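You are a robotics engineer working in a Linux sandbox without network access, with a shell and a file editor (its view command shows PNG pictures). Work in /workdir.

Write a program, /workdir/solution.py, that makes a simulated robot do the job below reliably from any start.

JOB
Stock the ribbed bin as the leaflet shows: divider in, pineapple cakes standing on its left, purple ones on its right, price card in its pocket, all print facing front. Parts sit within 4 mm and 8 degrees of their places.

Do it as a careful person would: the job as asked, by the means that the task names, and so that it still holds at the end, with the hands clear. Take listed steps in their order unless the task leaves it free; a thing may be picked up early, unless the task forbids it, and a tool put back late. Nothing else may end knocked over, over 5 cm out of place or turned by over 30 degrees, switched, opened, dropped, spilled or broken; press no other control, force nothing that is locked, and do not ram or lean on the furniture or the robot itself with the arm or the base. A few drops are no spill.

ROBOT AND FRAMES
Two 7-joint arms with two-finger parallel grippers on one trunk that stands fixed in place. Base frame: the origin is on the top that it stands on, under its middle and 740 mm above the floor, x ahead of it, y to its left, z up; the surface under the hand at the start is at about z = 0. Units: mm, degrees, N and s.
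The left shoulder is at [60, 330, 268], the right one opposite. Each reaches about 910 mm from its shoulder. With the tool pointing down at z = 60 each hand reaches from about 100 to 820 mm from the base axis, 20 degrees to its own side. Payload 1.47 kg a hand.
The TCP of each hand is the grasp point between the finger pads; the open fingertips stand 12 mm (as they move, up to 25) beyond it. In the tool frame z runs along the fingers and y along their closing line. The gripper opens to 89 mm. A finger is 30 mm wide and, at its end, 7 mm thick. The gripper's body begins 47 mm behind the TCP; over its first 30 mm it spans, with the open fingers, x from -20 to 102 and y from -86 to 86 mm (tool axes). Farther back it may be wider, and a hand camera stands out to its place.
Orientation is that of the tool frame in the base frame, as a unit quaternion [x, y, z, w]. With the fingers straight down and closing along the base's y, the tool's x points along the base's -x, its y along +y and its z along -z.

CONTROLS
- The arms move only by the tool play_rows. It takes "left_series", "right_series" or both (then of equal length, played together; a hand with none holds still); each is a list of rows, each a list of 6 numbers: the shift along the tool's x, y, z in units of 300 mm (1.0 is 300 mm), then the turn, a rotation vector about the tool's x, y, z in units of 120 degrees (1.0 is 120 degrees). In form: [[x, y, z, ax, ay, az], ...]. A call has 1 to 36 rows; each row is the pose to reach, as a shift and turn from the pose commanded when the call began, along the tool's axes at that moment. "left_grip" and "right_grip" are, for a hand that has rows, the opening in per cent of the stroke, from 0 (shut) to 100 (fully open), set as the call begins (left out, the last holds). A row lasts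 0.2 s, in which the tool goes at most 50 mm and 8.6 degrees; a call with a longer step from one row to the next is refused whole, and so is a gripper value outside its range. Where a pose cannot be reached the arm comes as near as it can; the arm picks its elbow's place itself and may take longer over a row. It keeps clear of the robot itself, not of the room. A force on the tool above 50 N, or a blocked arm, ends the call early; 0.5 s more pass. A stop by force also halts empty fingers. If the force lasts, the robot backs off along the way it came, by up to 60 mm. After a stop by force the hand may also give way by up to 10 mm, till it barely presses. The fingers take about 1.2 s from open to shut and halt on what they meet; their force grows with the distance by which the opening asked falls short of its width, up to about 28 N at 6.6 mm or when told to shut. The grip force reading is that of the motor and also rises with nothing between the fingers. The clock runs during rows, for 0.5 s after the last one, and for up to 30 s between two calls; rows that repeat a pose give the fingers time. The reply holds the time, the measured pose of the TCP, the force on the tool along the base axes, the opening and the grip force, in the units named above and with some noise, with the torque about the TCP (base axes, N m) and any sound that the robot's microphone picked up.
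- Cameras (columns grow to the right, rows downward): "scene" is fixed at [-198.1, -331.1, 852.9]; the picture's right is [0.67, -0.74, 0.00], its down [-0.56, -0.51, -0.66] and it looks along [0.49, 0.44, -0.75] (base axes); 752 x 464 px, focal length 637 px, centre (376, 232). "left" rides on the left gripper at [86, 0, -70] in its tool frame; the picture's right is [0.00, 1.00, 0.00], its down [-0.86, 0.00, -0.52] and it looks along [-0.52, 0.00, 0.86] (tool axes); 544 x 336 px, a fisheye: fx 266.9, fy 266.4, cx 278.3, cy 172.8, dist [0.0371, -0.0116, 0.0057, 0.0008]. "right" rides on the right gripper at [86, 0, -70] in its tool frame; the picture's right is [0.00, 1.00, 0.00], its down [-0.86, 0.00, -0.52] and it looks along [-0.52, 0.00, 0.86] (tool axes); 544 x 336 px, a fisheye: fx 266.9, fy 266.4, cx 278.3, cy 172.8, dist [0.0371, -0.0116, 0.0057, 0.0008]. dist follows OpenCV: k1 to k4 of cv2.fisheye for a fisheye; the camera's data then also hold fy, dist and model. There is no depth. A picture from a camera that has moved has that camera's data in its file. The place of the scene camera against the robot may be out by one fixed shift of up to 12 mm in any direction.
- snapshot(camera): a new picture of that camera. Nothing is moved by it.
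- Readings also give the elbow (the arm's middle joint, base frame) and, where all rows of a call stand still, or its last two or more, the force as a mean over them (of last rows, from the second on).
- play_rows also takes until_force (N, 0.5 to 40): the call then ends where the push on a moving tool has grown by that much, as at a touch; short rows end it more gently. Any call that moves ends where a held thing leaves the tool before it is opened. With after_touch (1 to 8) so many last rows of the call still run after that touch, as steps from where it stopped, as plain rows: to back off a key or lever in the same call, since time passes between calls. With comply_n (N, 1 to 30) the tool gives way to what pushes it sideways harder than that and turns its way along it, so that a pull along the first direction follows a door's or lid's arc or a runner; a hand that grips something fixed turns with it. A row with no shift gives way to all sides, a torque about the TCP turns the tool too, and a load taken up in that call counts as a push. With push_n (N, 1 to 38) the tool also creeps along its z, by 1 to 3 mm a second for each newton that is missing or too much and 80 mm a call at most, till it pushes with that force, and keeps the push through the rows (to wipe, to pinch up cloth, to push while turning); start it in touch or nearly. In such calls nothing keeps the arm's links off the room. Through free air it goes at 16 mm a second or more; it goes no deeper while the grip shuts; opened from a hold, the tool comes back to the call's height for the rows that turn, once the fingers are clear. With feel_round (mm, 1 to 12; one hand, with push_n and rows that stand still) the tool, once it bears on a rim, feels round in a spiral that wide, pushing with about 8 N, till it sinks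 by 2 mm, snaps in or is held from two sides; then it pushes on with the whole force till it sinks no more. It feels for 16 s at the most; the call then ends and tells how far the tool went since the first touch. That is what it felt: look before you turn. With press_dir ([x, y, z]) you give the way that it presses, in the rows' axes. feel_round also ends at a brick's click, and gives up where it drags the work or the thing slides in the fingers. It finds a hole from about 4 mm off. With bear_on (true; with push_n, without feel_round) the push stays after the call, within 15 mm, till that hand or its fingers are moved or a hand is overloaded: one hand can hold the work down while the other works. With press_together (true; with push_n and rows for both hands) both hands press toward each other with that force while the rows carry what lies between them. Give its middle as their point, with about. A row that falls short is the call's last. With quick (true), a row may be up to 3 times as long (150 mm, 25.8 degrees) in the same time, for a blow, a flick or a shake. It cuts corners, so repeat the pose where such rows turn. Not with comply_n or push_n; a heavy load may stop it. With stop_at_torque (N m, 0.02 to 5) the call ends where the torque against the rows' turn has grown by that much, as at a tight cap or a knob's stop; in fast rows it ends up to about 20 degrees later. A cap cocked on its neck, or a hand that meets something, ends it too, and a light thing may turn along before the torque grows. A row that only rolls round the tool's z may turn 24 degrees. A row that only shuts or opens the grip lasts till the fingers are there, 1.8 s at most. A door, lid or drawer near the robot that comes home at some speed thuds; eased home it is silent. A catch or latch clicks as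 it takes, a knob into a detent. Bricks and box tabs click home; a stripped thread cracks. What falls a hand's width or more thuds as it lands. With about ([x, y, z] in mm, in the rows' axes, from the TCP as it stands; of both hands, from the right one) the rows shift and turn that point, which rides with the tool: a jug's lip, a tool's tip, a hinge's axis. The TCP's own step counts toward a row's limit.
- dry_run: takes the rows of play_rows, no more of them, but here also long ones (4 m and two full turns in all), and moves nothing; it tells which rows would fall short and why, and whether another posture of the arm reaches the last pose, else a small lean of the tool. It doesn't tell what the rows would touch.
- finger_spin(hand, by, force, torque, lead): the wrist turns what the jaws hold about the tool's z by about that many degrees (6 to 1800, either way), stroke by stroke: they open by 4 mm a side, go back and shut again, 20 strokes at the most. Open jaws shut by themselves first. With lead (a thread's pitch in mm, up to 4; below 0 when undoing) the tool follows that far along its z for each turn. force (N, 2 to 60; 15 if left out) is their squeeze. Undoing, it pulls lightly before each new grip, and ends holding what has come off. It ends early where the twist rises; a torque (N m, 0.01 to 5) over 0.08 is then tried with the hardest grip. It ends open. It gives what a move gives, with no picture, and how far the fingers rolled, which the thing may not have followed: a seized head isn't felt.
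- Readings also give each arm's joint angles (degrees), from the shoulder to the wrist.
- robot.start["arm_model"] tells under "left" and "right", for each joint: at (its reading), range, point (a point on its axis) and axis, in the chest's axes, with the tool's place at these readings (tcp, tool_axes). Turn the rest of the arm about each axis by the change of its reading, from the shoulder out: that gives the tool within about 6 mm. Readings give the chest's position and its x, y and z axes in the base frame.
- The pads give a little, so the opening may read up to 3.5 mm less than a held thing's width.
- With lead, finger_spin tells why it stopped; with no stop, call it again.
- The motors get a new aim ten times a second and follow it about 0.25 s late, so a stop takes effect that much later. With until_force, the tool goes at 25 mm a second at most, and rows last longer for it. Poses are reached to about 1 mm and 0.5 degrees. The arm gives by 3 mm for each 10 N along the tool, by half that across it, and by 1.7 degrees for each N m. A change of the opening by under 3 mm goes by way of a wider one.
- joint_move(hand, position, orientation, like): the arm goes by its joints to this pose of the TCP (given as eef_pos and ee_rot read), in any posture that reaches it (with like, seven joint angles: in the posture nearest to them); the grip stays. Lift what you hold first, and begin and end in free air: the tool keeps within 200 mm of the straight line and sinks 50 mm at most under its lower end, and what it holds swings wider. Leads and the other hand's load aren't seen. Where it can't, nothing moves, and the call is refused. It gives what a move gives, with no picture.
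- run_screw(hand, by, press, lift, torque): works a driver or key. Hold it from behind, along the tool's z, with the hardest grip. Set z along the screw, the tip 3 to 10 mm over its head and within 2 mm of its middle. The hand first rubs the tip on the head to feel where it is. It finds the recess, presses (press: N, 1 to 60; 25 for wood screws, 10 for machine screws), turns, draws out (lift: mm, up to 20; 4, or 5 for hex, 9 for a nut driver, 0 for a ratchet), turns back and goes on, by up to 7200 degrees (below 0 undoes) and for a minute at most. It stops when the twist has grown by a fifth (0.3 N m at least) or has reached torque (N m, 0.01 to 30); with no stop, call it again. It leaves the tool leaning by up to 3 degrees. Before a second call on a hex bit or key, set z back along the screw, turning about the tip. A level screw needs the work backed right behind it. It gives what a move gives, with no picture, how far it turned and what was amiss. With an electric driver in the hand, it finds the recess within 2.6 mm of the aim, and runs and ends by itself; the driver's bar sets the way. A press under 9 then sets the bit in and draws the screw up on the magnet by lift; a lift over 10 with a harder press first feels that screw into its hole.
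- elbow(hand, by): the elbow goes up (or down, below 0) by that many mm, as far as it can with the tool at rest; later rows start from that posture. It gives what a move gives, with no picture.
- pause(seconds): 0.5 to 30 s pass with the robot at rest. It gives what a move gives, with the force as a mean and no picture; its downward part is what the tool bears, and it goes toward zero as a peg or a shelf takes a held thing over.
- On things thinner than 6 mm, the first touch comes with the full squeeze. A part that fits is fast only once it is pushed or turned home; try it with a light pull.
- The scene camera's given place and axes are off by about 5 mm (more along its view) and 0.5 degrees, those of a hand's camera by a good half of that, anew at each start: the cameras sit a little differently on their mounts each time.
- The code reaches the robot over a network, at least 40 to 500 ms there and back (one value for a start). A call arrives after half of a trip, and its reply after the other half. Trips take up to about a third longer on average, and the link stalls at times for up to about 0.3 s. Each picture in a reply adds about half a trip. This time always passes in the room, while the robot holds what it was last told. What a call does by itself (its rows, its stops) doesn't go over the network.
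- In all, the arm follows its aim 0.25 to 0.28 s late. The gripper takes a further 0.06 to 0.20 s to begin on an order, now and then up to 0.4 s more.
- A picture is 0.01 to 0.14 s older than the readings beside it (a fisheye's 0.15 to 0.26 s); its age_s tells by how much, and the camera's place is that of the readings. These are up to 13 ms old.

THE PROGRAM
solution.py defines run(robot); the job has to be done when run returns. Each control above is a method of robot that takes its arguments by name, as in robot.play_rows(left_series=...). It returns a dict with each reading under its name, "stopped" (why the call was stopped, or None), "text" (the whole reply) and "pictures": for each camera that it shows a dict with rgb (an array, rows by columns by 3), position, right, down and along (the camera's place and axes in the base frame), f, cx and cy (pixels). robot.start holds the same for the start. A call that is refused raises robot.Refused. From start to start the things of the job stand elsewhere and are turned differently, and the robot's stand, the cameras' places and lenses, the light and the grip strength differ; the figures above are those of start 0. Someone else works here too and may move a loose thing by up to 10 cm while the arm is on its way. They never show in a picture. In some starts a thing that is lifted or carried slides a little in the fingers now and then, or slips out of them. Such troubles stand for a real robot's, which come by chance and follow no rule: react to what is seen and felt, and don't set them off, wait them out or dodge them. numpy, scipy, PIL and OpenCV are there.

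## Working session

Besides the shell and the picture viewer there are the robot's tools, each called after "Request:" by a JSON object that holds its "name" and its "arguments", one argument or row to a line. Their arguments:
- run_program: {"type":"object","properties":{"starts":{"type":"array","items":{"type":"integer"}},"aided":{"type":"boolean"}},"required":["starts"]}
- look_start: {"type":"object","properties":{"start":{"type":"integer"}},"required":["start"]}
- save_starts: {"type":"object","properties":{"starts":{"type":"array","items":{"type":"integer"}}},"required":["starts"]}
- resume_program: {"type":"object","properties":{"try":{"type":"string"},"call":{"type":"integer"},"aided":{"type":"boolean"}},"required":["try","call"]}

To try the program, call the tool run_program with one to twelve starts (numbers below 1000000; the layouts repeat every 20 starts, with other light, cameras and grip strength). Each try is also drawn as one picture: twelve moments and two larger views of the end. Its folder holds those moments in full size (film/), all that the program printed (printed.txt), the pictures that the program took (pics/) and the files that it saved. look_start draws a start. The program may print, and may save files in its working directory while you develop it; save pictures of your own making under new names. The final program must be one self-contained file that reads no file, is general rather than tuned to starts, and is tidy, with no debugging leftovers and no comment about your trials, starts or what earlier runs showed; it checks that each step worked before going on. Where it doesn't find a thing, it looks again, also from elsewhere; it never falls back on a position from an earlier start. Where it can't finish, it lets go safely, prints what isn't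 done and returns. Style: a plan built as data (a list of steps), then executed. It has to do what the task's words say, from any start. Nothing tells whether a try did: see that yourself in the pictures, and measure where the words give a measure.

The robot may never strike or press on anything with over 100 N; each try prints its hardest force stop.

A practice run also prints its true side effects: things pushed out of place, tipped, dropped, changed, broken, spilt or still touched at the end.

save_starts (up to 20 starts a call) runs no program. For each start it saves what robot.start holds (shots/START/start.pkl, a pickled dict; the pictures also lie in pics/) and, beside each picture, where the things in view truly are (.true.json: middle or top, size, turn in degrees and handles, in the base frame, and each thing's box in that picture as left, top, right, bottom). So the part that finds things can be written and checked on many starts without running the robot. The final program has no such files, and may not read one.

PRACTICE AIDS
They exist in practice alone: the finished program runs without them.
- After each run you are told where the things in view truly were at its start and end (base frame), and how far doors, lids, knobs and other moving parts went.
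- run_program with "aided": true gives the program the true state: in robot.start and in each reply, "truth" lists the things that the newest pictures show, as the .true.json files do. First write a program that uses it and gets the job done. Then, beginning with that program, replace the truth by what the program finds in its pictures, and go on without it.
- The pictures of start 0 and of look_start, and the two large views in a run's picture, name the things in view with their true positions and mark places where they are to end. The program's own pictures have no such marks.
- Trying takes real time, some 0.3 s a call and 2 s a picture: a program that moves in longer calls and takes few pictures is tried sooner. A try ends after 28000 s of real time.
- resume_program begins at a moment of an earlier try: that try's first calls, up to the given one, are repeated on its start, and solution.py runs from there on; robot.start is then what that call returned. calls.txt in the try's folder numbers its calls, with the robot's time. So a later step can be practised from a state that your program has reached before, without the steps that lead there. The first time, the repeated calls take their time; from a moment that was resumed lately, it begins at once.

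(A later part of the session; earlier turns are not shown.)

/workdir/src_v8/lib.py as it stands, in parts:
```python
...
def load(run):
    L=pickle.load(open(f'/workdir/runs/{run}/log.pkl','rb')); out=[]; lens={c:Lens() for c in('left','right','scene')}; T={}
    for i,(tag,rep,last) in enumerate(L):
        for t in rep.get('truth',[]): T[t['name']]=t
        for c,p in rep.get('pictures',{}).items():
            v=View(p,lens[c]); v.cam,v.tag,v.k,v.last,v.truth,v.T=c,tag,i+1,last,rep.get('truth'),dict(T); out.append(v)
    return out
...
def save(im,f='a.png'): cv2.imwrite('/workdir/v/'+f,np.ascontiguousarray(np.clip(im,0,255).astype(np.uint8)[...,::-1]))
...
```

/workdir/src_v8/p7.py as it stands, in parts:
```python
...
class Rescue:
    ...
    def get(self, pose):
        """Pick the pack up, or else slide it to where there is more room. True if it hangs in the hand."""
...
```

```bash
cd /workdir && cat src/p1.py src/p5.py; cat src/build.sh; cat src/spy.py; ls runs/051_start2107
```

```text
"""Stock the ribbed bin: divider, pineapple cakes, purple cakes, price card.

Lengths are in mm, angles in degrees, and poses are 4 x 4 matrices. The frame of a part has x through
its thickness (the print faces -x), y along its length and z up. The frame of the bin lies under the
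middle of its ribs, with x from the card pocket to the back wall and y to its left.
"""
import itertools
from collections import Counter
from dataclasses import dataclass, replace
from functools import cache, cached_property
from operator import itemgetter

import cv2
import numpy as np
from scipy.ndimage import map_coordinates
from scipy.optimize import least_squares, linear_sum_assignment
from scipy.spatial.transform import Rotation

first = itemgetter(0)


# ---------------------------------------------------------------- poses

def frame(x=0.0, y=0.0, z=0.0, yaw=0.0, pitch=0.0, roll=0.0):
    pose = np.eye(4)
    pose[:3, :3] = Rotation.from_euler('ZYX', [yaw, pitch, roll], degrees=True).as_matrix()
    pose[:3, 3] = x, y, z
    return pose


def twist(steps):
    """The pose of a shift (three numbers) and a rotation vector (three more), or an array of such poses."""
    steps = np.array(steps, float)
    poses = np.tile(np.eye(4), (*steps.shape[:-1], 1, 1))
    poses.reshape(-1, 4, 4)[:, :3, :3] = Rotation.from_rotvec(steps.reshape(-1, 6)[:, 3:], degrees=True).as_matrix()
    poses[..., :3, 3] = steps[..., :3]
    return poses


def between(a, b):
    """The shift and rotation vector that lead from pose a to pose b, along the axes of a."""
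    step = np.linalg.inv(a) @ b
    return np.r_[step[:3, 3], Rotation.from_matrix(step[:3, :3]).as_rotvec(degrees=True)]


def carry(pose, points):
    return np.asarray(points, float) @ pose[:3, :3].T + pose[:3, 3]


def carry_all(poses, points):
    return points @ poses[..., :3, :3].swapaxes(-1, -2) + poses[..., None, :3, 3]


def local(pose, points):
    return (np.asarray(points, float) - pose[:3, 3]) @ pose[:3, :3]


def at_height(pose, z):
    moved = pose.copy()
    moved[2, 3] = z
    return moved


def raised(pose, by):
    return at_height(pose, pose[2, 3] + by)


def levelled(pose):
    return frame(*pose[:2, 3], 0, yaw_of(pose))


def distance(a, b):
    return np.linalg.norm(a[:3, 3] - b[:3, 3])


def tool(x, y, z, yaw, lean=0.0):
    """A tool pointing down. At yaw 0 its camera is towards -x; the lean tips its wrist away from the camera."""
    return frame(x, y, z, yaw, 180 + lean)


def wrap(angle):
    return (angle + 180) % 360 - 180


def heading(vector):
    return np.degrees(np.arctan2(vector[1], vector[0]))


def tilt_of(pose):
    """How far a tool is from pointing down."""
    return np.degrees(np.arccos(np.clip(-pose[2, 2], -1, 1)))


def yaw_of(pose):
    return wrap(heading(pose[:, 1]) - 90)


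# ---------------------------------------------------------------- shapes

class Prism:
    """A convex outline in x and z, drawn out along y, with points along its edges."""

    def __init__(self, outline, length, spacing=5.0):
        outline = cv2.convexHull(np.float32(outline))[:, 0].astype(float)
        count = len(outline)
        right = np.insert(outline, 1, -length / 2, axis=1)
        left = np.insert(outline, 1, length / 2, axis=1)
        sides = np.cross([0, 1, 0], np.roll(right, -1, 0) - right)
        normals = np.vstack([sides / np.linalg.norm(sides, axis=1, keepdims=True), [0, -1, 0], [0, 1, 0]])
        self.corners = np.vstack([right, left])
        self.normals, self.reach = normals, (self.corners @ normals.T).max(0)
        samples = []
        for i in range(count):
            j = (i + 1) % count
            for a, b, faces in ((right[i], left[i], [(i - 1) % count, i]), (right[i], right[j], [i, count]),
                                (left[i], left[j], [i, count + 1])):
                upper, lower = sorted(normals[faces], key=lambda normal: -normal[2])
                span = np.linalg.norm(b - a)
                steps = max(1, int(span / spacing))
                samples += [(a + (b - a) * (k + 0.5) / steps, (b - a) / span, upper, lower) for k in range(steps)]
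        self.points, self.tangents, self.upper, self.lower = np.array(samples).transpose(1, 0, 2)

    def hides(self, pose, points, eye):
        """Which of the points this solid, standing at the pose, hides from the eye."""
        points = local(pose, points)
        depth = self.reach - 0.15 - points @ self.normals.T
        slope = (local(pose, eye) - points) @ self.normals.T
        crossing = depth / np.where(abs(slope) < 1e-9, 1e-9, slope)
        enters, leaves = np.where(slope < 0, crossing, 0), np.where(slope >= 0, crossing, 1)
        return enters.max(-1, initial=0) < leaves.min(-1, initial=1)

    def distances(self, pose, points):
        """About how far the points are outside this solid; below zero inside it."""
        return (local(pose, points) @ self.normals.T - self.reach).max(-1)


def clearance(these, those):
    """The room between two lists of (solid, pose); below zero where they overlap."""
    room = []
    for solids, others in ((these, those), (those, these)):
        points = np.concatenate([carry(pose, solid.points) for solid, pose in others])
        room += [solid.distances(pose, points).min() for solid, pose in solids]
    return min(room)


def near(solids, point, reach):
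    return [(solid, pose) for solid, pose in solids if solid.distances(pose, point) < reach]


def placed(pose, solids):
    return [(solid, pose @ where) for solid, where in solids]


def box(thickness, length, low, high, spacing=5.0):
    half = thickness / 2
    return Prism([(-half, low), (half, low), (half, high), (-half, high)], length, spacing)


HALF_TURN = frame(yaw=180)
PITCH = 44.0
COLUMN = 54.0
CAKE_RADIUS = 27.3
RIB = Prism([(-6, 3), (6, 3), (6, 34.3), (2.2, 41.1), (-2.2, 41.1), (-6, 34.3)], 42.7)
RIBS = [frame((k - 2.5) * PITCH, side * COLUMN) for k in range(6) for side in (1, -1)]
GUIDE = box(11, 12, 0, 58)
TRAY = box(270, 200, 0, 11.4, spacing=4)
PILLOW = [(-3, -37), (3, -37), (15, -22), (15, 22), (3, 38), (-3, 38), (-15, 22), (-15, -22)]
PACK = Prism(PILLOW, 98)
PACK_BODY = [(Prism(PILLOW, 56), frame()), (box(4, 96, -37, 37), frame())]
DIVIDER = box(3, 252, -44, 44)
CARD = box(2, 90, -27, 27, spacing=3)


@cache
def hand(gap):
    """The solids of a gripper in its tool frame."""
    inner, tip = gap / 2, 25 - 13 * (gap / 89) ** 2.5
    knuckle = (49 + 0.4 * gap, -44 - 24 * (gap / 89) ** 2)
    finger = Prism(np.add([(0, 0), (7, 0), (12, -9), (12, -42), (0, -42)], (inner, tip)), 32)
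    link = Prism([(inner + 2, tip - 42), (inner + 12, tip - 38), knuckle, (45, -85), (30, -50)], 26, spacing=8)
    body = Prism([(-22, -47), (22, -47), (37, -160), (-37, -160)], 102, spacing=12)
    camera = Prism([(-58, -125), (-58, -81), (75, -66), (102, -64), (108, -100), (35, -130)], 38, spacing=12)
    return ([(solid, frame(yaw=yaw)) for solid in (finger, link) for yaw in (90, -90)]
            + [(solid, frame()) for solid in (body, camera, box(90, 90, -330, -160, spacing=30))])


def bulge(y, z):
    """Half the thickness of a pack at a point of its face."""
    return 14.5 * np.maximum(1 - (abs(y) / 42) ** 3.6, 0) * np.sqrt(np.maximum(1 - (z / 37) ** 2, 0))


@dataclass(frozen=True)
class Kind:
    """How parts of one kind are shaped and handled."""
    solid: Prism
    middle: float       # height of its middle over its lower edge
    grip: float         # height of the TCP over its middle
    widths: tuple       # gaps that the shut fingers may read when they hold it
    opening: float      # gap of the fingers round it
    offsets: tuple      # where along its length it may be held
    leans: tuple        # how far the tool may lean along its length
    sag: float          # how far it may have slid down in the fingers and still count as home when it touches


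CAKES = {'pineapple': COLUMN, 'purple': -COLUMN}
KINDS = {
    'divider': Kind(DIVIDER, 44, 26, (1, 6), 22, (0,), (0,), 16),
    'card': Kind(CARD, 27, 28, (0.8, 5), 18, (22, -22), (0, 15, 30), 13),
    **dict.fromkeys(CAKES, Kind(PACK, 37, 30, (24, 34), 33.5, (0,), (0, 15, 30), 22)),
}


# ---------------------------------------------------------------- the arms

HOVER = 185.0       # height of the TCP at which an empty hand travels and looks
HIGH = 280.0        # height of the TCP at which the hand clears the leaflet and the wrist the shelf above it
AHEAD = 410.0       # how far out the TCP may be for the hand to turn round clear of the wall
CLEAR = 130.0       # height at which the lower edge of a part is carried


class Arm:
    """One arm with its gripper and camera."""

    def __init__(self, robot, hand):
        self.robot, self.hand, self.reply = robot, hand, robot.start
        self.side = 1 if hand == 'left' else -1
        self.shoulder = np.array([60.0, 330.0 * self.side])
        self.rest = tool(310, 560, 270, -140) if hand == 'left' else tool(370, -450, 270, 160)
        self.aim, self.lens, self.opening = self.pose, Lens(), self.gap

    @property
    def pose(self):
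        pose = frame(*self.reply[self.hand + '_eef_pos'])
        pose[:3, :3] = Rotation.from_quat(self.reply[self.hand + '_ee_rot']).as_matrix()
        return pose

    @property
    def gap(self):
        return self.reply[self.hand + '_finger_gap']

    @property
    def force(self):
        return np.array(self.reply[self.hand + '_wrist_force'])

    @property
    def angles(self):
        return np.array(self.reply[self.hand + '_joint angles'])

    def splay(self):
        """How far the elbow is turned out of its upright place."""
        return abs(self.angles[[2, 4]]).max()

    def bearing(self, pose):
        """The direction of the wrist from the shoulder."""
        return heading(carry(pose, [0, 0, -250])[:2] - self.shoulder)

    def roll(self, pose):
        """How far the last joint has to be turned from its middle."""
        return wrap(self.bearing(pose) - yaw_of(pose) - 180)

    def posture(self, pose):
        """About the joint angles at which the arm reaches a pose with its elbow up."""
        return np.array([-self.side * self.bearing(pose), -25, 0, 140, 0, 65, -self.side * self.roll(pose)])

    def tool_at(self, angles):
        """The pose of the tool at these joint angles."""
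        model, pose = self.robot.start['arm_model'][self.hand], frame(*self.reply['chest position'])
        for point, axis, turn in zip(np.array(model['point']), np.array(model['axis']), angles - model['at']):
            pose = pose @ twist([*point, *axis * turn]) @ frame(*-point)
        return pose @ np.vstack([np.transpose([*model['tool_axes'], model['tcp']]), [0, 0, 0, 1]])

    def crowding(self, pose):
        """By how much a pose brings the hand too near a pillar of the robot, or too far from its shoulder."""
        tcp, wrist, camera = carry(pose, [(0, 0, 0), (0, 0, -250), (100, 0, -60)])[:, :2]
        own, other, span = self.shoulder, self.shoulder * [1, -1], np.linalg.norm
        return sum(max(0, lack) for lack in (
            188 - span(wrist - own), 100 - span(camera - own), 228 - span(wrist - other), 170 - span(camera - other),
            210 - span(tcp - other), span(wrist - own) - 685))

    def rows(self, poses):
        return [(between(self.aim, pose) / [300, 300, 300, 120, 120, 120]).tolist() for pose in poses]

    def can_reach(self, poses, any_posture=False):
        text = self.robot.dry_run(**{self.hand + '_series': self.rows(poses)})['text']
        return 'fall short' not in text or (any_posture and 'another posture' in text)

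    def move(self, way, pace=40, gap=None, touch=None, press=None, ease=False):
        """Go through the poses in straight lines, up to a touch or pressing down if so told. True on arrival."""
        poses, start = [], self.aim
        for pose in way:
            step = between(start, pose)
            count = int(np.ceil(max(np.linalg.norm(step[:3]) / pace, np.linalg.norm(step[3:]) / 6, 1)))
            poses += [start @ twist(step * k / count) for k in range(1, count + 1)]
            start = pose
        if ease:
            poses[-1:] = [start @ twist(-step / count * left) for left in (0.35, 0.12, 0.03, 0)]
        options = {name: force for name, force in (('until_force', touch), ('push_n', press)) if force}
        if gap is not None:
            self.opening = gap
            options[self.hand + '_grip'] = float(min(gap / 0.888, 100))
        for done in range(0, len(poses), 36):
            batch = poses[done:done + 36]
            self.reply = self.robot.play_rows(**{self.hand + '_series': self.rows(batch)}, **options)
            if self.reply['stopped'] or 'out of reach' in self.reply['text']:
                self.aim = self.pose
                if 'changed' in (self.reply['stopped'] or ''):
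                    self.aim[:3, :3] = batch[-1][:3, :3]
                return False
            self.aim = batch[-1].copy()
        return True

    def grip(self, gap):
        self.move([self.aim], gap=gap)

    def press(self, feel):
        """Press down lightly for a moment, or feel round for an opening."""
        options = {self.hand + '_series': [[0] * 6] * (2 if feel else 10)} | ({'feel_round': 3} if feel else {})
        self.reply = self.robot.play_rows(push_n=6, press_dir=(-self.aim[2, :3]).tolist(), **options)
        self.aim = self.pose

    def rise(self, height, pace=20):
        return self.move([at_height(self.aim, max(height, self.aim[2, 3]))], pace, ease=True)

    def unfold(self):
        """Go to rest from any posture in level steps, since one long move could swing the wrist up into the shelf."""
        start = self.aim.copy()
        start[:3, 3] = np.minimum(start[:3, 3], [AHEAD, np.inf, HIGH])
        self.move([start], pace=30, ease=True)
        height = self.aim[2, 3]

        def stray(angles, wish):
            pose = self.tool_at(angles)
            return np.r_[pose[2, 3] - height, 250 * pose[:2, 2], max(pose[0, 3] - AHEAD, 0), (angles - wish) / 10]

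        for _ in range(12):
            if self.splay() > 15:
                step = self.posture(self.rest) - self.angles
                wish = self.angles + step * min(30 / abs(step[:6]).max(), 1)
                angles = least_squares(stray, self.angles, args=(wish,)).x
                self.travel(self.tool_at(angles), angles)
        self.travel(self.rest)

    def travel(self, pose, like=None):
        """Go to a pose in free air, elbow up unless the joint angles are given. True on arrival."""
        like, height = self.posture(pose) if like is None else like, self.aim[2, 3]
        try:
            self.reply = self.robot.joint_move(hand=self.hand, position=pose[:3, 3].tolist(),
                                               orientation=Rotation.from_matrix(pose[:3, :3]).as_quat().tolist(),
                                               like=like.tolist())
        except self.robot.Refused:
            way = self.arc(pose)
            return self.can_reach(way) and self.move(way, ease=True)
        stopped = self.reply['stopped'] or ''
        self.aim = self.pose if stopped else pose.copy()
        if 'blocked' in stopped:
            self.move([at_height(self.aim, min(height, HIGH))], pace=15, ease=True)
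        return not stopped

    def arc(self, goal):
        """Poses on a way round the shoulder that doesn't wind up the last joint."""
        def polar(pose):
            out = pose[:2, 3] - self.shoulder
            return np.array([heading(out), np.linalg.norm(out), pose[2, 3],
                             self.bearing(pose) - self.roll(pose) - 180, np.degrees(np.arcsin(pose[2, 0]))])

        way = np.linspace(polar(self.aim), polar(goal), 7)[1:-1]
        return [tool(*self.shoulder + frame(yaw=angle)[:2, 0] * radius, *rest) for angle, radius, *rest in way] + [goal]

    def look(self, gap=None):
        """A picture, taken once the arm and the fingers have come to rest."""
        self.move([self.aim] * 2, gap=gap)
        return View(self.robot.snapshot(camera=self.hand)['pictures'][self.hand], self.lens)

    def look_from(self, poses, gap=None):
        """A picture from the first of the poses that is roomy and can be reached, or None."""
        for pose in sorted(poses, key=self.crowding)[:3]:
            if self.travel(pose):
                return self.look(gap)
        return None

    def over(self, spot, height, turn, lean, aside=0.0):
        """The pose over a spot at which the camera is turned that far from pointing away from the shoulder."""
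        return tool(*spot[:2], height, heading(spot[:2] - self.shoulder) + turn - 180, lean) @ frame(y=aside)
#!/bin/bash
# build.sh [extra dev files]: with no arguments the final program
cd /workdir/src; cat p[1-9].py "$@" > /workdir/solution.py; python -m pyflakes /workdir/solution.py 2>/dev/null | head; python -c "import ast;ast.parse(open('/workdir/solution.py').read())"; wc -l /workdir/solution.py


# ================================================================ development only
import pickle as _pickle, sys as _sys, traceback as _tb, time as _time
_run = run
class _Spy:
    def __init__(s, robot): s._r, s.log, s.start, s.Refused = robot, [('start', '', {}, robot.start)], robot.start, robot.Refused
    def __getattr__(s, name):
        def call(**kw):
            f, tag = _sys._getframe(1), []
            while f.f_code.co_name not in ('run', '<module>'): tag.insert(0, f.f_code.co_name); f = f.f_back
            tag = '.'.join(t for t in tag if t not in ('attempt', 'deliver', 'g', '<genexpr>', '<listcomp>', 'survey'))
            try: r = getattr(s._r, name)(**kw)
            except s.Refused as e:
                s.log.append((name, tag, kw, {'refused': str(e)})); print('   #%d %s REFUSED %s' % (len(s.log) - 1, tag, str(e)[:90])); raise
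            s.log.append((name, tag, kw, r)); n = len(s.log) - 1
            if name == 'dry_run':
                if 'fall short' in r['text']: print('   #%d %s %s' % (n, tag, r['text'][:190]))
            elif name != 'snapshot':
                h = kw.get('hand') or ('left' if 'left_series' in kw else 'right'); st = r['stopped'] or ''
                if 'leant' in r['text']: print('   #%d %s LEANT %s' % (n, tag, [l for l in r['text'].split('\n') if 'leant' in l]))
                if st and 'changed' not in st or 'push_n' in kw or 'out of reach' in r['text']: print('   #%d %s t=%.0f at %s STOP %s %s' % (n, tag, r['time'], r[h + '_eef_pos'], st[:70], [l[:120] for l in r['text'].split('\n') if 'out of reach' in l]))
            return r
        return call
def _trace(cls, name, text):
    f = getattr(cls, name)
    def g(*a, **k):
        r = f(*a, **k); t = text(r, *a)
        if t: print('   ', t)
        return r
    setattr(cls, name, g)
def _p(pose): return np.round([*pose[:3, 3], yaw_of(pose)], 1).tolist()
_trace(Holder, 'take_stock', lambda r, h, v: 'stock %s %s: ' % (h.name, _p(h.pose)) + ' '.join('%s%s(%.0f,%.1f|%.1f)' % (p.name[:2], "'" * int(abs(yaw_of(p.seat)) > 135), *p.seat[:2, 3], p.certainty) for p in h.parts))
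_trace(Bin, 'calibrate', lambda r, h, v, p: 'cal %d %.2f %s %s' % (len(v), r, _p(h.pose), np.round(v[0].lens.mount, 1).tolist()))
_trace(Holder, 'follow', lambda r, h, *a: not r and 'LOST SIGHT of ' + h.name)
_trace(Job, 'pick', lambda r, j, p, h, g: 'pick %s %s %s %.0f %.0f off %.0f -> %s gap %.1f t=%.0f' % (p.name, p.holder and _p(p.pose), h.arm.hand, yaw_of(h.grasp), tilt_of(h.grasp), h.grasp[1, 3], r, h.arm.gap, h.arm.reply['time']))
_trace(Job, 'measure', lambda r, j, p, v: (not r or abs(abs(p.seat[1, 3]) - (54 if p.holder is j.bin else 35)) > .1 and p.name in CAKES) and 'measure %s %s %s' % (p.name, r, _p(p.seat)))
def run(robot):
    spy = _Spy(robot)
    try: _run(spy)
    except Exception: _tb.print_exc(file=_sys.stdout)
    finally:
        _pickle.dump(spy.log, open('log.pkl', 'wb')); print('calls', len(spy.log)); print(' ' * 2300)
def _q(P): return '%s n%s top%s' % (P[:3, 3].round().astype(int).tolist(), P[:3, 0].round(2).tolist(), P[:3, 2].round(2).tolist())
def _g(G): return 'None' if G is None else 'at%s z%s y%s x%s' % (G[:3, 3].round().astype(int).tolist(), *[G[:3, i].round(2).tolist() for i in (2, 1, 0)])
_trace(Sighting, 'find', lambda r, s, *a: 'sight %d views %s score %.0f' % (len(s.views), _q(r[0]), r[1]))
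_trace(Rescue, 'slotted', lambda r, *a: r and 'slotted in ' + r.name)
_trace(Rescue, 'inspect', lambda r, s: 'inspect ' + _g(r))
_trace(Rescue, 'hand_over', lambda r, s, g: 'handed %s gap %.1f' % (_g(r), s.job.arm.gap))
_trace(Rescue, 'stand_up', lambda r, s: 'stood in %s t=%.0f' % (r and r.name, s.job.arm.reply['time']))
def _state(rescue, views, args):
    job = rescue.job
    return dict(name=rescue.part.name, args=args, holders={h.name: h.pose for h in job.holders},
                parts=[(p.name, p.holder.name, p.seat, p.measured) for p in job.parts if p.holder],
                views=[(v.picture, v.lens.table, np.array(v.lens.mount)) for v in views],
                arm=job.arm.hand, reply={k: v for k, v in job.arm.reply.items() if k != 'pictures'})
_cases, _sighting = [], Rescue.sighting
def _keep(rescue, views, *args):
    c = _state(rescue, views, args); log = rescue.job.arm.robot.log
    c['truth'] = next((e[3]['truth'] for e in log[::-1] if e[3].get('truth')), None); c['call'] = len(log) - 1
    _cases.append(c); _pickle.dump(_cases, open('cases.pkl', 'wb')); return _sighting(rescue, views, *args)
Rescue.sighting = _keep
_trace(Rescue, 'take', lambda r, s, arm, way, gap: r and 'take %s %s tilt %.0f gap %d -> gap %.1f t=%.0f' % (arm.hand, _p(way[1]), tilt_of(way[1]), gap, arm.gap, arm.reply['time']))
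_trace(Rescue, 'slide', lambda r, s, arm, way, end: r and 'slide %s %s -> %s tilt %.0f' % (arm.hand, _p(way[0]), _p(way[-1]), tilt_of(way[0])))
_trace(Rescue, 'choices', lambda r, s, P: 'choices rooms %s' % [round(float(c[0]), 1) for c in r] + (' ' + _g(np.linalg.inv(P) @ r[0][2][1]) if r else ''))
calls.txt
film
film.png
pics
printed.txt
solution.py
```

```bash
cd /workdir && python - <<'E'
from PIL import Image
fs=['062_left','066_left','079_left','082_left','086_left','098_left']
W,H=544,336
im=Image.new('RGB',(W*3,H*2))
for i,f in enumerate(fs): im.paste(Image.open(f'runs/051_start2107/pics/{f}.png'),(W*(i%3),H*(i//3)))
im.save('/tmp/m.png')
import json
for f in fs+['109_left']:
    j=json.load(open(f'runs/051_start2107/pics/{f}.json')); print(f,{k:j[k] for k in j if k in('position','along','age_s')})
E
```

```text
062_left {'position': [318.8, 238.5, 268.7], 'along': [0.0016, 0.5184, -0.8552], 'age_s': 0.208}
066_left {'position': [470.7, 426.0, 253.9], 'along': [-0.5153, 0.0016, -0.8569], 'age_s': 0.19}
079_left {'position': [450.1, 237.9, 269.0], 'along': [0.0004, 0.5209, -0.8537], 'age_s': 0.207}
082_left {'position': [317.9, 238.7, 269.1], 'along': [-0.0011, 0.5169, -0.856], 'age_s': 0.197}
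086_left {'position': [471.0, 426.6, 254.5], 'along': [-0.5156, -0.0022, -0.8568], 'age_s': 0.188}
098_left {'position': [421.5, 100.6, 269.5], 'along': [-0.5104, 0.084, -0.8559], 'age_s': 0.195}
109_left {'position': [451.7, 238.6, 269.1], 'along': [-0.0039, 0.5194, -0.8546], 'age_s': 0.187}
```

View /tmp/m.png

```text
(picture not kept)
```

```bash
cd /workdir && cat src/p3.py src/p4.py
```

```text
ON_TABLE = (5, 5, 0, 0, 0, 3)
LOOSELY_ON_TABLE = (5, 5, 5, 0.3, 0.3, 3)
RIB_MARKS = ([('ridge', 38, -0.3, 0, side * COLUMN, 330, 44) for side in (1, -1)]
             + [('ridge', 38, 1.0, rib[0, 3], rib[1, 3], 8, 42) for rib in RIBS])


@dataclass(eq=False)
class Part:
    """A divider, pack or card, and its pose in the bin or tray that holds it."""
    name: str
    holder: 'Holder'
    seat: np.ndarray
    certainty: float = 0.0      # how clearly the print has been seen on the side where the seat has it
    measured: bool = False      # whether it has been seen how far along its slot a pack stands

    @property
    def kind(self):
        return KINDS[self.name]

    @property
    def pose(self):
        return self.holder.pose @ self.seat

    @property
    def solid(self):
        return self.kind.solid, self.pose


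class Holder:
    """A bin or tray that stands on the table."""

    def __init__(self, name, parts):
        self.name, self.all_parts, self.pose = name, parts, None

    @property
    def parts(self):
        return [part for part in self.all_parts if part.holder is self]

    @property
    def blockers(self):
        return [(part.kind.solid, part.seat) for part in self.parts]

    @property
    def solids(self):
        parts = [placed(part.pose, PACK_BODY) if part.name in CAKES else [part.solid] for part in self.parts]
        return sum(parts, placed(self.pose, self.body + [(RIB, rib) for rib in self.ribs]))

    def fit(self, view, pose, fixed):
        """The pose near the given one that best suits the view, and how far the view bears it out."""
        slack = ON_TABLE if view.lens.known else LOOSELY_ON_TABLE
        return fit_edges([view], self.edges, pose, slack, self.blockers, fixed, spans=(6, 4, 3, 2, 1.5))

    def seek(self, view, centre, reach, fixed=()):
        """The pose at which the view shows it, anywhere within reach of the centre, or None."""
        yaws = np.arange(-90, 90, 3) + (0 if self.pose is None else yaw_of(self.pose))
        for _, pose in search(view, self.marks, centre, reach, yaws)[:3]:
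            fits = [self.fit(view, pose @ frame(shift), fixed) for shift in self.lookalikes]
            pose, share, _ = max(fits, key=itemgetter(2))
            if share > 0.4:
                return pose
        return None

    def follow(self, view, fixed=()):
        """Bring its pose up to date. False if the view doesn't show it near where it was."""
        pose, share, _ = self.fit(view, self.pose, fixed)
        moved = abs(between(self.pose, pose)).max()
        if moved > 8 or share < (0.33 if moved < 3 else 0.5):
            return False
        self.pose = pose
        return True

    def orient(self, views):
        """Tell its two ends apart. False if the views leave that open."""
        turned = self.pose @ HALF_TURN
        lead = sum(self.sign(view, self.pose) - self.sign(view, turned) for view in views)
        if lead < -0.5:
            self.pose = turned
        return abs(lead) > 0.5

    def free_seats(self):
        """The poses, facing either way, at which a pack could stand in one of its empty slots."""
        return [slot @ turn for slot in self.slots if not self.part_at(slot) for turn in (frame(), HALF_TURN)]

    def part_at(self, seat):
        return next((part for part in self.parts if (abs(local(seat, part.seat[:3, 3])) < (20, 45, 30)).all()), None)

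    def take_stock(self, views):
        """Make the list of its parts agree with the views."""
        for place in [dict.fromkeys(CAKES, slot) for slot in self.slots] + self.stands:
            shares = {name: [colour_at(view, name, self.pose @ seat) for view in views] for name, seat in place.items()}
            share, name = max((np.mean(seen) if name in CAKES else max(seen), name) for name, seen in shares.items())
            part = self.part_at(place[name])
            if part and (share < 0.5 or part.name != name):
                part.holder = part = None
            if share >= 0.5:
                self.examine(part or self.add(name, place[name]), place[name], views)

    def examine(self, part, seat, views):
        """Note which way the print of a part faces and, if it can shift or tilt at its seat, how it stands."""
        if part.name in self.unsteady:
            upright = frame(*seat[:3, 3], yaw_of(part.seat))
            part.seat = upright @ stance(views, part.name, self.pose @ upright)
        part.certainty += facing(views, part.name, part.pose)
        if part.certainty < 0:
            part.seat, part.certainty = part.seat @ HALF_TURN, -part.certainty

    def add(self, name, seat):
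        self.all_parts.append(Part(name, self, seat))
        return self.all_parts[-1]


class Tray(Holder):
    """A tray, with x along its rack and y towards the side that the rack is on."""

    middle = 35
    lookalikes = (0,)
    slots = [frame(k * PITCH, 35, 45) for k in range(-2, 3)]
    stands = [{'divider': frame(0, -66, 52, -90), 'card': frame(0, -65, 37, -90)}]
    unsteady = ('divider', 'card')
    ribs = [frame((k - 2.5) * PITCH, 35, 4) for k in range(6)]
    body = [(TRAY, frame(z=-2)), (box(200, 22, 0, 30), frame(0, -66))]

    def __init__(self, colour, parts):
        super().__init__(colour + ' tray', parts)
        self.edges = [(TRAY, frame(), colour + ' edge')]
        self.marks = [(self.name, 10, -1, 0, 0, 300, 230), (self.name, 10, 1, 0, 0, 270, 200)]

    def sign(self, view, pose):
        """How clearly the view shows packs on the side where this pose has the rack."""
        return sum(colour_at(view, name, pose @ slot) for name in CAKES for slot in self.slots) / len(self.slots)


class Bin(Holder):
    """The ribbed bin."""

    middle = 0
    lookalikes = PITCH * np.arange(-2, 3)       # shifts along its length after which it looks much the same
    slots = [frame(k * PITCH, y, 41) for y in CAKES.values() for k in range(2, -3, -1)]
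    guides, pocket = frame(-4, 0, 48, 90), frame(-139.3, 0, 65)
    stands = [{'divider': guides}, {'card': pocket}]
    unsteady = ('card',)
    ribs = RIBS
    body = [(box(258, 219, 0, 4), frame(-4)), (box(13, 219, 0, 60), frame(-138)), (box(3, 219, 0, 105), frame(125)),
            *[(box(258, 3, 0, 105), frame(-4, y)) for y in (109.5, -109.5)]]

    def __init__(self, parts):
        super().__init__('bin', parts)

    @property
    def edges(self):
        return ([(RIB, rib, 'light') for rib in RIBS]
                + [(DIVIDER, part.seat, 'divider edge') for part in self.parts if part.name == 'divider'])

    @property
    def blockers(self):
        return super().blockers + [(RIB, rib) for rib in RIBS] + [(GUIDE, frame(x)) for x in (-127, 119)]

    @property
    def marks(self):
        marks = list(RIB_MARKS)
        for part in self.parts:
            x, y = part.seat[:2, 3]
            if part.name == 'divider':
                marks += [('divider', z, weight, x, y, length, 5)
                          for z in (60, 88) for weight, length in ((-2, 330), (2, 252))]
            elif part.name in CAKES:
                marks.append((part.name, 60, 0.4, x, y, 22, 50))
        return marks

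    @staticmethod
    def sign(view, pose):
        """How clearly the view shows the bluish card pocket at the end where this pose has it."""
        def tint(x, across):
            points = carry(pose, [(x, y, 54) for y in across])
            return np.median(view.sample('cool', points)) if view.inside(view.project(points)).all() else np.nan

        along, beside = np.arange(-40, 41, 5), np.r_[-75:-55:3, 57:76:3]
        strip = np.mean([tint(x, along) for x in (-142, -139, -136)])
        return np.nan_to_num((strip - np.max([tint(-160, along), tint(-139, beside)])) / 0.02)

    def calibrate(self, views, poses):
        """Fit a camera's mount and the bin's pose to views of the empty bin, given the pose that each shows."""
        lens, corners = views[0].lens, np.concatenate([carry(rib, RIB.corners) for rib in RIBS])
        start = levelled(poses[0])
        shown = [view.project(carry(pose, corners)) for view, pose in zip(views, poses)]

        def misfit(numbers):
            lens.mount = numbers[3:]
            points = carry(start @ frame(*numbers[:2], 0, numbers[2]), corners)
            return np.concatenate([(view.project(points) - pixels).ravel() for view, pixels in zip(views, shown)]
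                                  + [numbers[3:] / MOUNT_DOUBT])

        numbers = least_squares(misfit, np.zeros(9)).x
        lens.mount, lens.known = numbers[3:], True
        self.pose, share, _ = fit_edges(views, self.edges, start @ frame(*numbers[:2], 0, numbers[2]), ON_TABLE,
                                        self.blockers, spans=(2.5, 1.5, 1.5), lens=lens)
        return share


def patch(x, ys, zs):
    return [(x, y, z) for y in ys for z in zs]


def lattice(middle, reach, cell):
    steps = [np.arange(at - far, at + far + 1, cell) for at, far in zip(middle, reach)]
    return np.stack(np.meshgrid(*steps, indexing='ij'), -1)


def colour_at(view, name, pose):
    """How much of a part's colour the view shows where it would be at this pose."""
    points = {
        'divider': patch(0, range(-110, 111, 10), (30, 36, 41)),
        'card': patch(0, range(-38, 39, 4), range(8, 24, 3)),
    }.get(name, [(x, y, 20) for x in range(-6, 7, 2) for y in range(-18, 19, 3)])
    return view.sample(name, carry(pose, points)).mean()


def printed(view, name, pose):
    """How much the front of a part at this pose looks printed (above zero) or plain (below); zero if hidden."""
    in_front = ramp(-local(pose, view.eye)[0], 10, 60)
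    if name not in CAKES:
        lime = view.sample('lime', carry(pose, patch(-1, range(-38, -9, 3), range(-10, 1, 2)))).mean()
        return (lime - 0.3) * in_front * (name == 'card')
    y, z = np.meshgrid(np.arange(-22.0, 23), np.arange(15.0, 25))
    points = carry(pose, np.dstack([-bulge(y, z), y, z]))
    light = view.sample('light', points)
    if light.min() == 0 or view.sample('dark', points).mean() > 0.3:
        return 0.0
    return np.log(abs(light[:, 2:] - light[:, :-2]).mean() / np.median(light) / 0.06) * in_front


def facing(views, name, pose):
    """Above zero if the part at this pose has its print on the front, below zero if on the back."""
    return sum(printed(view, name, pose) - printed(view, name, pose @ HALF_TURN) for view in views)


def stance(views, name, pose):
    """How the divider or the card stands off this pose in its own plane: shifted along, raised or tilted."""
    corner = KINDS[name].solid.corners.max(0)
    _, half, top = corner
    rim = np.array(patch(0, np.linspace(4 - half, half - 4, 16), [top])
                   + patch(0, (-half, half), np.linspace(2, top - 4, 6)))
    outward, best = np.sign(rim) * (abs(rim) == corner), (0, 8, 0)
    for reach, cell in (((30, 10, 24), 2), ((2, 2, 2), 0.5)):
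        steps = lattice(best, reach, cell).reshape(-1, 3)
        poses = pose @ twist(np.pad(steps, ((0, 0), (1, 2))))
        best = steps[np.argmax(sum(np.sign(depth) * view.sample(name, carry_all(poses, rim - depth * outward)).sum(1)
                                   for view in views for depth in (-3, -1.5, 1.5, 3)))]
    along, rise, tilt = best
    return frame(0, along, rise * (rise > 7), roll=tilt * (abs(tilt) > 4))


def cake_offset(view, name, pose):
    """How far along its length a pack stands off this pose, by the two ends of its cake; None if they don't show."""
    _, aside, above = local(pose, view.eye)
    offsets = np.arange(-44, 44.1, 0.25)
    shifts = np.array([[(x, y, 0) for x in range(-8, 9)] for y in offsets])

    def level(point):
        return view.sample(name + ' cake', carry(pose, point + shifts))

    steps = []
    for end in (1, -1):
        angle = np.arctan2(above, aside) + end * np.arccos(CAKE_RADIUS / np.hypot(aside, above))
        outward = np.array([0, np.cos(angle), np.sin(angle)])
        fall = np.mean([level(outward * (CAKE_RADIUS - d)) - level(outward * (CAKE_RADIUS + d))
                        for d in (0.5, 1, 1.5, 2)], 0)
        steps.append(np.median(fall, 1).clip(0) / max(np.median(level(0)), 0.2) + 0.01)
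    score = np.sqrt(steps[0] * steps[1])
    return offsets[score.argmax()] if score.max() > 0.05 else None


# ---------------------------------------------------------------- finding a fallen pack

def opaque_points():
    """Points close together on the cake and on the printed or white film, and which of them are coloured."""
    angle, along = (grid.ravel() for grid in np.meshgrid(np.linspace(0, 2 * np.pi, 200), np.linspace(-1, 1, 90)))
    x, y, z = np.cos(angle) * bulge(48 * along, 0), 48 * along, np.sin(angle) * 36
    white = (abs(y) > 41.5) | ((x > 0) & (abs(y - 14) < 14) & (abs(z + 18) < 10))
    inked = (abs(y) > 28.5) | ((x < 0) & (z > 5) & (z < 34))
    radius = 28 * np.cos(along * np.pi / 2) ** 0.58
    cake = np.stack([13 * np.sin(along * np.pi / 2), radius * np.cos(angle), radius * np.sin(angle)], 1)
    film = np.stack([x, y, z], 1)
    points = np.concatenate([film[white], film[inked & ~white], cake])
    return points, np.arange(len(points)) >= white.sum()


@cache
def appearance(count=500, cell=2.0):
    """Patches of a pack's colour, directions all round it, and the area that each patch shows in each direction."""
    points, coloured = opaque_points()
    _, patch_of, sizes = np.unique(np.round(points[coloured] / 8), axis=0, return_inverse=True, return_counts=True)
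    patches = np.stack([np.bincount(patch_of.ravel(), axis) / sizes for axis in points[coloured].T], 1)
    labels = np.r_[np.zeros((~coloured).sum(), int), patch_of.ravel() + 1]
    axes = [frame(yaw=137.5 * k, pitch=np.degrees(np.arccos(height)))[:3, :3]
            for k, height in enumerate(np.linspace(-1, 1, count))]
    areas = []
    for turn in axes:
        seen = points @ turn
        order, screen = np.argsort(seen[:, 2]), np.zeros((70, 70), int)
        screen[tuple(np.int32(seen[order, :2] / cell + 35).T)] = labels[order]
        areas.append(np.bincount(screen.ravel(), minlength=len(patches) + 1)[1:] * cell ** 2)
    return np.float32(patches), np.float32(axes)[:, :, 2], np.float32(areas)


class Space:
    """The room that solids leave round a point, tabled on a grid."""

    cell = 5.0
    core = np.array(patch(0, np.linspace(-46, 46, 9), np.linspace(-35, 35, 7)))

    def __init__(self, solids, middle, reach):
        self.grid = lattice(middle, reach, self.cell)
        self.distances = np.full(self.grid.shape[:3], 50.0)
        for solid, pose in near(solids, middle, np.linalg.norm(reach)):
            self.distances = np.minimum(self.distances, solid.distances(pose, self.grid))

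    def hidden(self, solids, eye):
        """A table of what the solids hide from the eye."""
        return sum((solid.hides(pose, self.grid, eye) for solid, pose in solids), 0 * self.distances).clip(max=1)

    def read(self, table, points):
        cells = np.moveaxis((points - self.grid[0, 0, 0]) / self.cell, -1, 0)
        return map_coordinates(table, cells, order=1, mode='nearest')

    def room(self, poses):
        """For each pose of a pack, the room round each point of its core; below zero where it is in a solid."""
        _, y, z = self.core.T
        return self.read(self.distances, carry_all(poses, self.core)) - np.minimum(bulge(y, z), 37 - abs(z))


class Sighting:
    """What some views show of a pack that isn't in any known place."""

    def __init__(self, views, name, holders, solids, places):
        """Its middle is looked for among the places, and it cannot lie inside any of the solids."""
        self.views, self.random = views, np.random.default_rng(0)
        parts = [part for holder in holders for part in holder.parts]
        for view in views:
            colour = cv2.morphologyEx(view.maps[name], cv2.MORPH_CLOSE, np.ones((5, 5)))
            evidence = 2 * colour - 1 + (1 - colour) * view.maps['dark']
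            for twin in (part for part in parts if part.name == name):
                outline = cv2.convexHull(np.int32(view.project(carry(twin.pose, PACK.corners * 1.05))))
                covered = cv2.fillConvexPoly(np.zeros(colour.shape, np.uint8), outline, 1) > 0
                evidence[covered] = evidence[covered].clip(max=0)
            view.maps['evidence'] = cv2.GaussianBlur(evidence, (0, 0), 1.5)
            view.maps['blob'] = np.sqrt(cv2.blur(evidence.clip(0), (25, 25)).clip(0))
        colour = sum(view.sample('blob', places) for view in views)
        self.seeds = places.reshape(-1, 3)[np.argsort(-colour.ravel())[:200]]
        self.space = Space(solids, self.seeds[0], (90, 90, 90))
        opaque = [part.solid for part in parts]
        opaque += [(RIB, holder.pose @ rib) for holder in holders for rib in holder.ribs]
        self.hidden = [self.space.hidden(near(opaque, self.seeds[0], 150), view.eye) for view in views]

    def score(self, poses):
        """For each pose, the area of colour borne out, less the area denied, its height and its depth in solids."""
        patches, directions, areas = appearance()
        poses = np.float32(poses)
        points = carry_all(poses, patches)
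        total = 10 * (self.space.room(poses) + 2).clip(max=0).sum(1) - 7 * poses[:, 2, 3]
        for view, hidden in zip(self.views, self.hidden):
            eye = np.float32(view.eye)
            sight = ((eye - poses[:, None, :3, 3]) @ poses[:, :3, :3])[:, 0]
            blend = np.exp(150 * (sight / np.linalg.norm(sight, axis=1, keepdims=True) @ directions.T - 1).clip(-0.2))
            shown = blend @ areas / blend.sum(1, keepdims=True) * 230 ** 2 / ((points - eye) ** 2).sum(2)
            evidence = view.sample('evidence', points)
            gain = evidence.clip(0) + evidence.clip(max=0) * (1 - self.space.read(hidden, points))
            total += (shown * gain).sum(1) / len(self.views)
        return total

    def scatter(self, poses, count, shift, turn):
        """For each pose, that many poses round it, itself first."""
        noise = self.random.normal(size=(len(poses), count, 6)) * np.repeat([shift, turn], 3)
        noise[:, 0] = 0
        return poses[:, None] @ twist(noise)

    def climb(self, poses, shifts):
        """The poses, each improved by trying ever smaller steps, best first."""
        for shift in shifts:
            trials = self.scatter(poses, 24, shift, 2 * shift)
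            scores = self.score(trials.reshape(-1, 4, 4)).reshape(len(poses), -1)
            poses = trials[np.arange(len(poses)), scores.argmax(1)]
        return poses[np.argsort(-scores.max(1))]

    def find(self):
        """The likeliest pose of the pack, and its score."""
        poses = self.scatter(np.array([frame(*point) for point in self.seeds]), 20, 0, 120).reshape(-1, 4, 4)
        poses = self.climb(poses[np.argsort(-self.score(poses))[:40]], np.geomspace(7, 3, 6))
        turns = [frame(yaw=yaw, roll=roll) for yaw in (0, 180) for roll in (0, 90, 180, 270)]
        poses = self.climb((poses[:4, None] @ turns).reshape(-1, 4, 4), np.geomspace(4, 1.5, 6))
        poses = self.climb(poses[:6], np.geomspace(2, 0.4, 12))
        return poses[0], self.score(poses[:1])[0]
```

```bash
cd /workdir && cat > solution.py <<'E'
import numpy as np
def show(r):
    print('t', r['time'], r['left_eef_pos'], r['left_ee_rot'], r['left_finger_gap'], r['left_wrist_force'], r['left_wrist_torque'], r.get('stopped'))
    for t in r.get('truth') or []:
        if 'divider' in str(t.get('name','')) or 'bin' in str(t.get('name','')): print('   ', t)
def run(robot):
    show(robot.start)
    for c in ('scene','left','right'):
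        r = robot.snapshot(camera=c)
    r=robot.snapshot(camera='scene')
    for t in r.get('truth') or []:
        if 'divider' in str(t) or 'bin' in str(t): print('   ', t)
E
```

```text
(no output)
```

Request:
{"name": "resume_program", "arguments": {
  "try": "051_start2107",
  "call": 80,
  "aided": true
}}

```text
start 2107: the program ran to its end; ended at 113 s after 4 calls; force stops 0; side effects: face divider is still touched; picture: runs/052_start2107/film.png
truly, at the start (base frame, mm): ribbed cake bin middle [333.0, 115.0, 53.0], turned -99.0 degrees; bin divider middle [385.0, 426.0, 52.0], turned -90.0 degrees; sleeved price card middle [385.0, -245.0, 37.0], turned -180.0 degrees; purple yam cake pack middle [297.0, 325.0, 45.0], turned -90.0 degrees; pineapple cake pack middle [341.0, 325.0, 45.0], turned -90.0 degrees; pineapple cake pack middle [385.0, 325.0, 45.0], turned 90.0 degrees; purple yam cake pack middle [429.0, 325.0, 45.0], turned -90.0 degrees; pineapple cake pack middle [473.0, 325.0, 45.0], turned -90.0 degrees; purple yam cake pack middle [297.0, -145.0, 45.0], turned 90.0 degrees; pineapple cake pack middle [341.0, -145.0, 45.0], turned -90.0 degrees; purple yam cake pack middle [385.0, -145.0, 45.0], turned -90.0 degrees; pineapple cake pack middle [429.0, -145.0, 45.0], turned -90.0 degrees; purple yam cake pack middle [473.0, -145.0, 45.0], turned -90.0 degrees; cake display leaflet middle [631.0, 101.0, 133.0], turned -91.0 degrees; brown cake tray middle [385.0, 360.0, 23.0], turned -90.0 degrees; blue cake tray middle [385.0, -180.0, 23.0], turned -90.0 degrees
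truly, at the end (base frame, mm): ribbed cake bin middle [333.0, 114.0, 53.0], turned -99.0 degrees; bin divider middle [338.0, 118.0, 135.0], turned -99.0 degrees; sleeved price card middle [385.0, -245.0, 37.0], turned -180.0 degrees; purple yam cake pack middle [297.0, 325.0, 45.0], turned -90.0 degrees; pineapple cake pack middle [341.0, 325.0, 45.0], turned -90.0 degrees; pineapple cake pack middle [385.0, 325.0, 45.0], turned 90.0 degrees; purple yam cake pack middle [429.0, 325.0, 45.0], turned -90.0 degrees; pineapple cake pack middle [473.0, 325.0, 45.0], turned -90.0 degrees; purple yam cake pack middle [297.0, -145.0, 45.0], turned 90.0 degrees; pineapple cake pack middle [341.0, -145.0, 45.0], turned -90.0 degrees; purple yam cake pack middle [385.0, -145.0, 45.0], turned -90.0 degrees; pineapple cake pack middle [429.0, -145.0, 45.0], turned -90.0 degrees; purple yam cake pack middle [473.0, -145.0, 45.0], turned -90.0 degrees; cake display leaflet middle [631.0, 101.0, 133.0], turned -91.0 degrees; brown cake tray middle [385.0, 360.0, 23.0], turned -90.0 degrees; blue cake tray middle [385.0, -180.0, 23.0], turned -90.0 degrees
t 111.9 [336.4, 114.4, 200.3] [0.997, -0.078, 0.0, -0.002] 2.6 [0.3, -0.2, -0.4] [-0.03, -0.01, 0.02] None
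    {'name': 'ribbed cake bin', 'centre': [333.0, 114.0, 53.0], 'size': [220.0, 271.0, 105.0], 'yaw': -99.0, 'tilt': 0, 'foot_top_z': [0.0, 105.0]}
    {'name': 'bin divider', 'centre': [337.0, 118.0, 135.0], 'size': [3.0, 252.0, 88.0], 'yaw': -99.0, 'tilt': 5, 'foot_top_z': [89.0, 180.0]}
    {'name': 'ribbed cake bin', 'centre': [333.0, 114.0, 53.0], 'size': [220.0, 271.0, 105.0], 'yaw': -99.0, 'tilt': 0, 'foot_top_z': [0.0, 105.0]}
    {'name': 'bin divider', 'centre': [338.0, 118.0, 135.0], 'size': [3.0, 252.0, 88.0], 'yaw': -99.0, 'tilt': 5, 'foot_top_z': [89.0, 180.0]}
```

```bash
cd /workdir && cp solution_050.py solution.py; ls runs | wc -l; echo; grep -h -o "The [a-z]* \(slipped out\|did not go in\)" runs/*/printed.txt | sort | uniq -c; echo; grep -l "divider slipped\|divider did not\|card slipped\|card did not" runs/*/printed.txt | while read f; do echo $f $(grep -o "The \(divider\|card\) \(slipped\|did not\)" $f | tr '\n' ';'); done; echo; echo full runs with a pack slip; for f in runs/0[3-5]*/printed.txt; do n=$(grep -c "slipped out" $f); s=$(grep -c "^    sight" $f); [ $n -gt 0 ] && echo -n "$(dirname $f | cut -c6-):$n/$s "; done; echo; ls runs/0[3-5]*/printed.txt | wc -l; ls runs/*/log.pkl | wc -l
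```

```text
190

      2 The card did not go in
     13 The card slipped out
      8 The divider did not go in
      9 The divider slipped out
     19 The pineapple did not go in
     43 The pineapple slipped out
     13 The purple did not go in
     36 The purple slipped out

runs/026_start621/printed.txt The card slipped;
runs/026_start624/printed.txt The divider slipped;
runs/026_start633/printed.txt The divider slipped;
runs/027_start624/printed.txt The divider slipped;
runs/027_start638/printed.txt The card slipped;
runs/027_start641/printed.txt The divider slipped;The card slipped;
runs/027_start646/printed.txt The divider slipped;
runs/031_start649/printed.txt The divider did not;The card slipped;
runs/031_start651/printed.txt The card slipped;
runs/031_start653/printed.txt The divider did not;The card slipped;
runs/031_start655/printed.txt The divider did not;The card slipped;
runs/031_start657/printed.txt The divider did not;The card slipped;The card did not;
runs/031_start658/printed.txt The divider did not;The card slipped;
runs/032_start708/printed.txt The divider did not;
runs/036_start624/printed.txt The divider slipped;
runs/036_start638/printed.txt The card slipped;
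runs/036_start641/printed.txt The divider slipped;The card slipped;The card did not;
runs/042_start823/printed.txt The card slipped;The card slipped;
runs/043_start2037/printed.txt The divider did not;The divider slipped;
runs/051_start2107/printed.txt The divider slipped;The divider did not;

full runs with a pack slip
031_start649:1/0 031_start651:1/0 031_start653:1/0 031_start655:1/0 031_start657:1/0 031_start658:1/0 032_start702:2/2 032_start705:2/2 032_start707:1/1 035_start715:1/1 036_start624:2/1 036_start638:1/0 036_start641:2/0 041_start812:2/0 041_start815:3/0 041_start818:1/0 042_start823:2/0 042_start826:1/0 042_start829:1/0 043_start2030:1/0 043_start2032:1/0 043_start2037:3/0 043_start2038:1/0 044_start2037:1/1 048_start2042:1/1 049_start2074:1/1 050_start2112:4/0 051_start2105:1/0 051_start2107:1/0 
109
128
```

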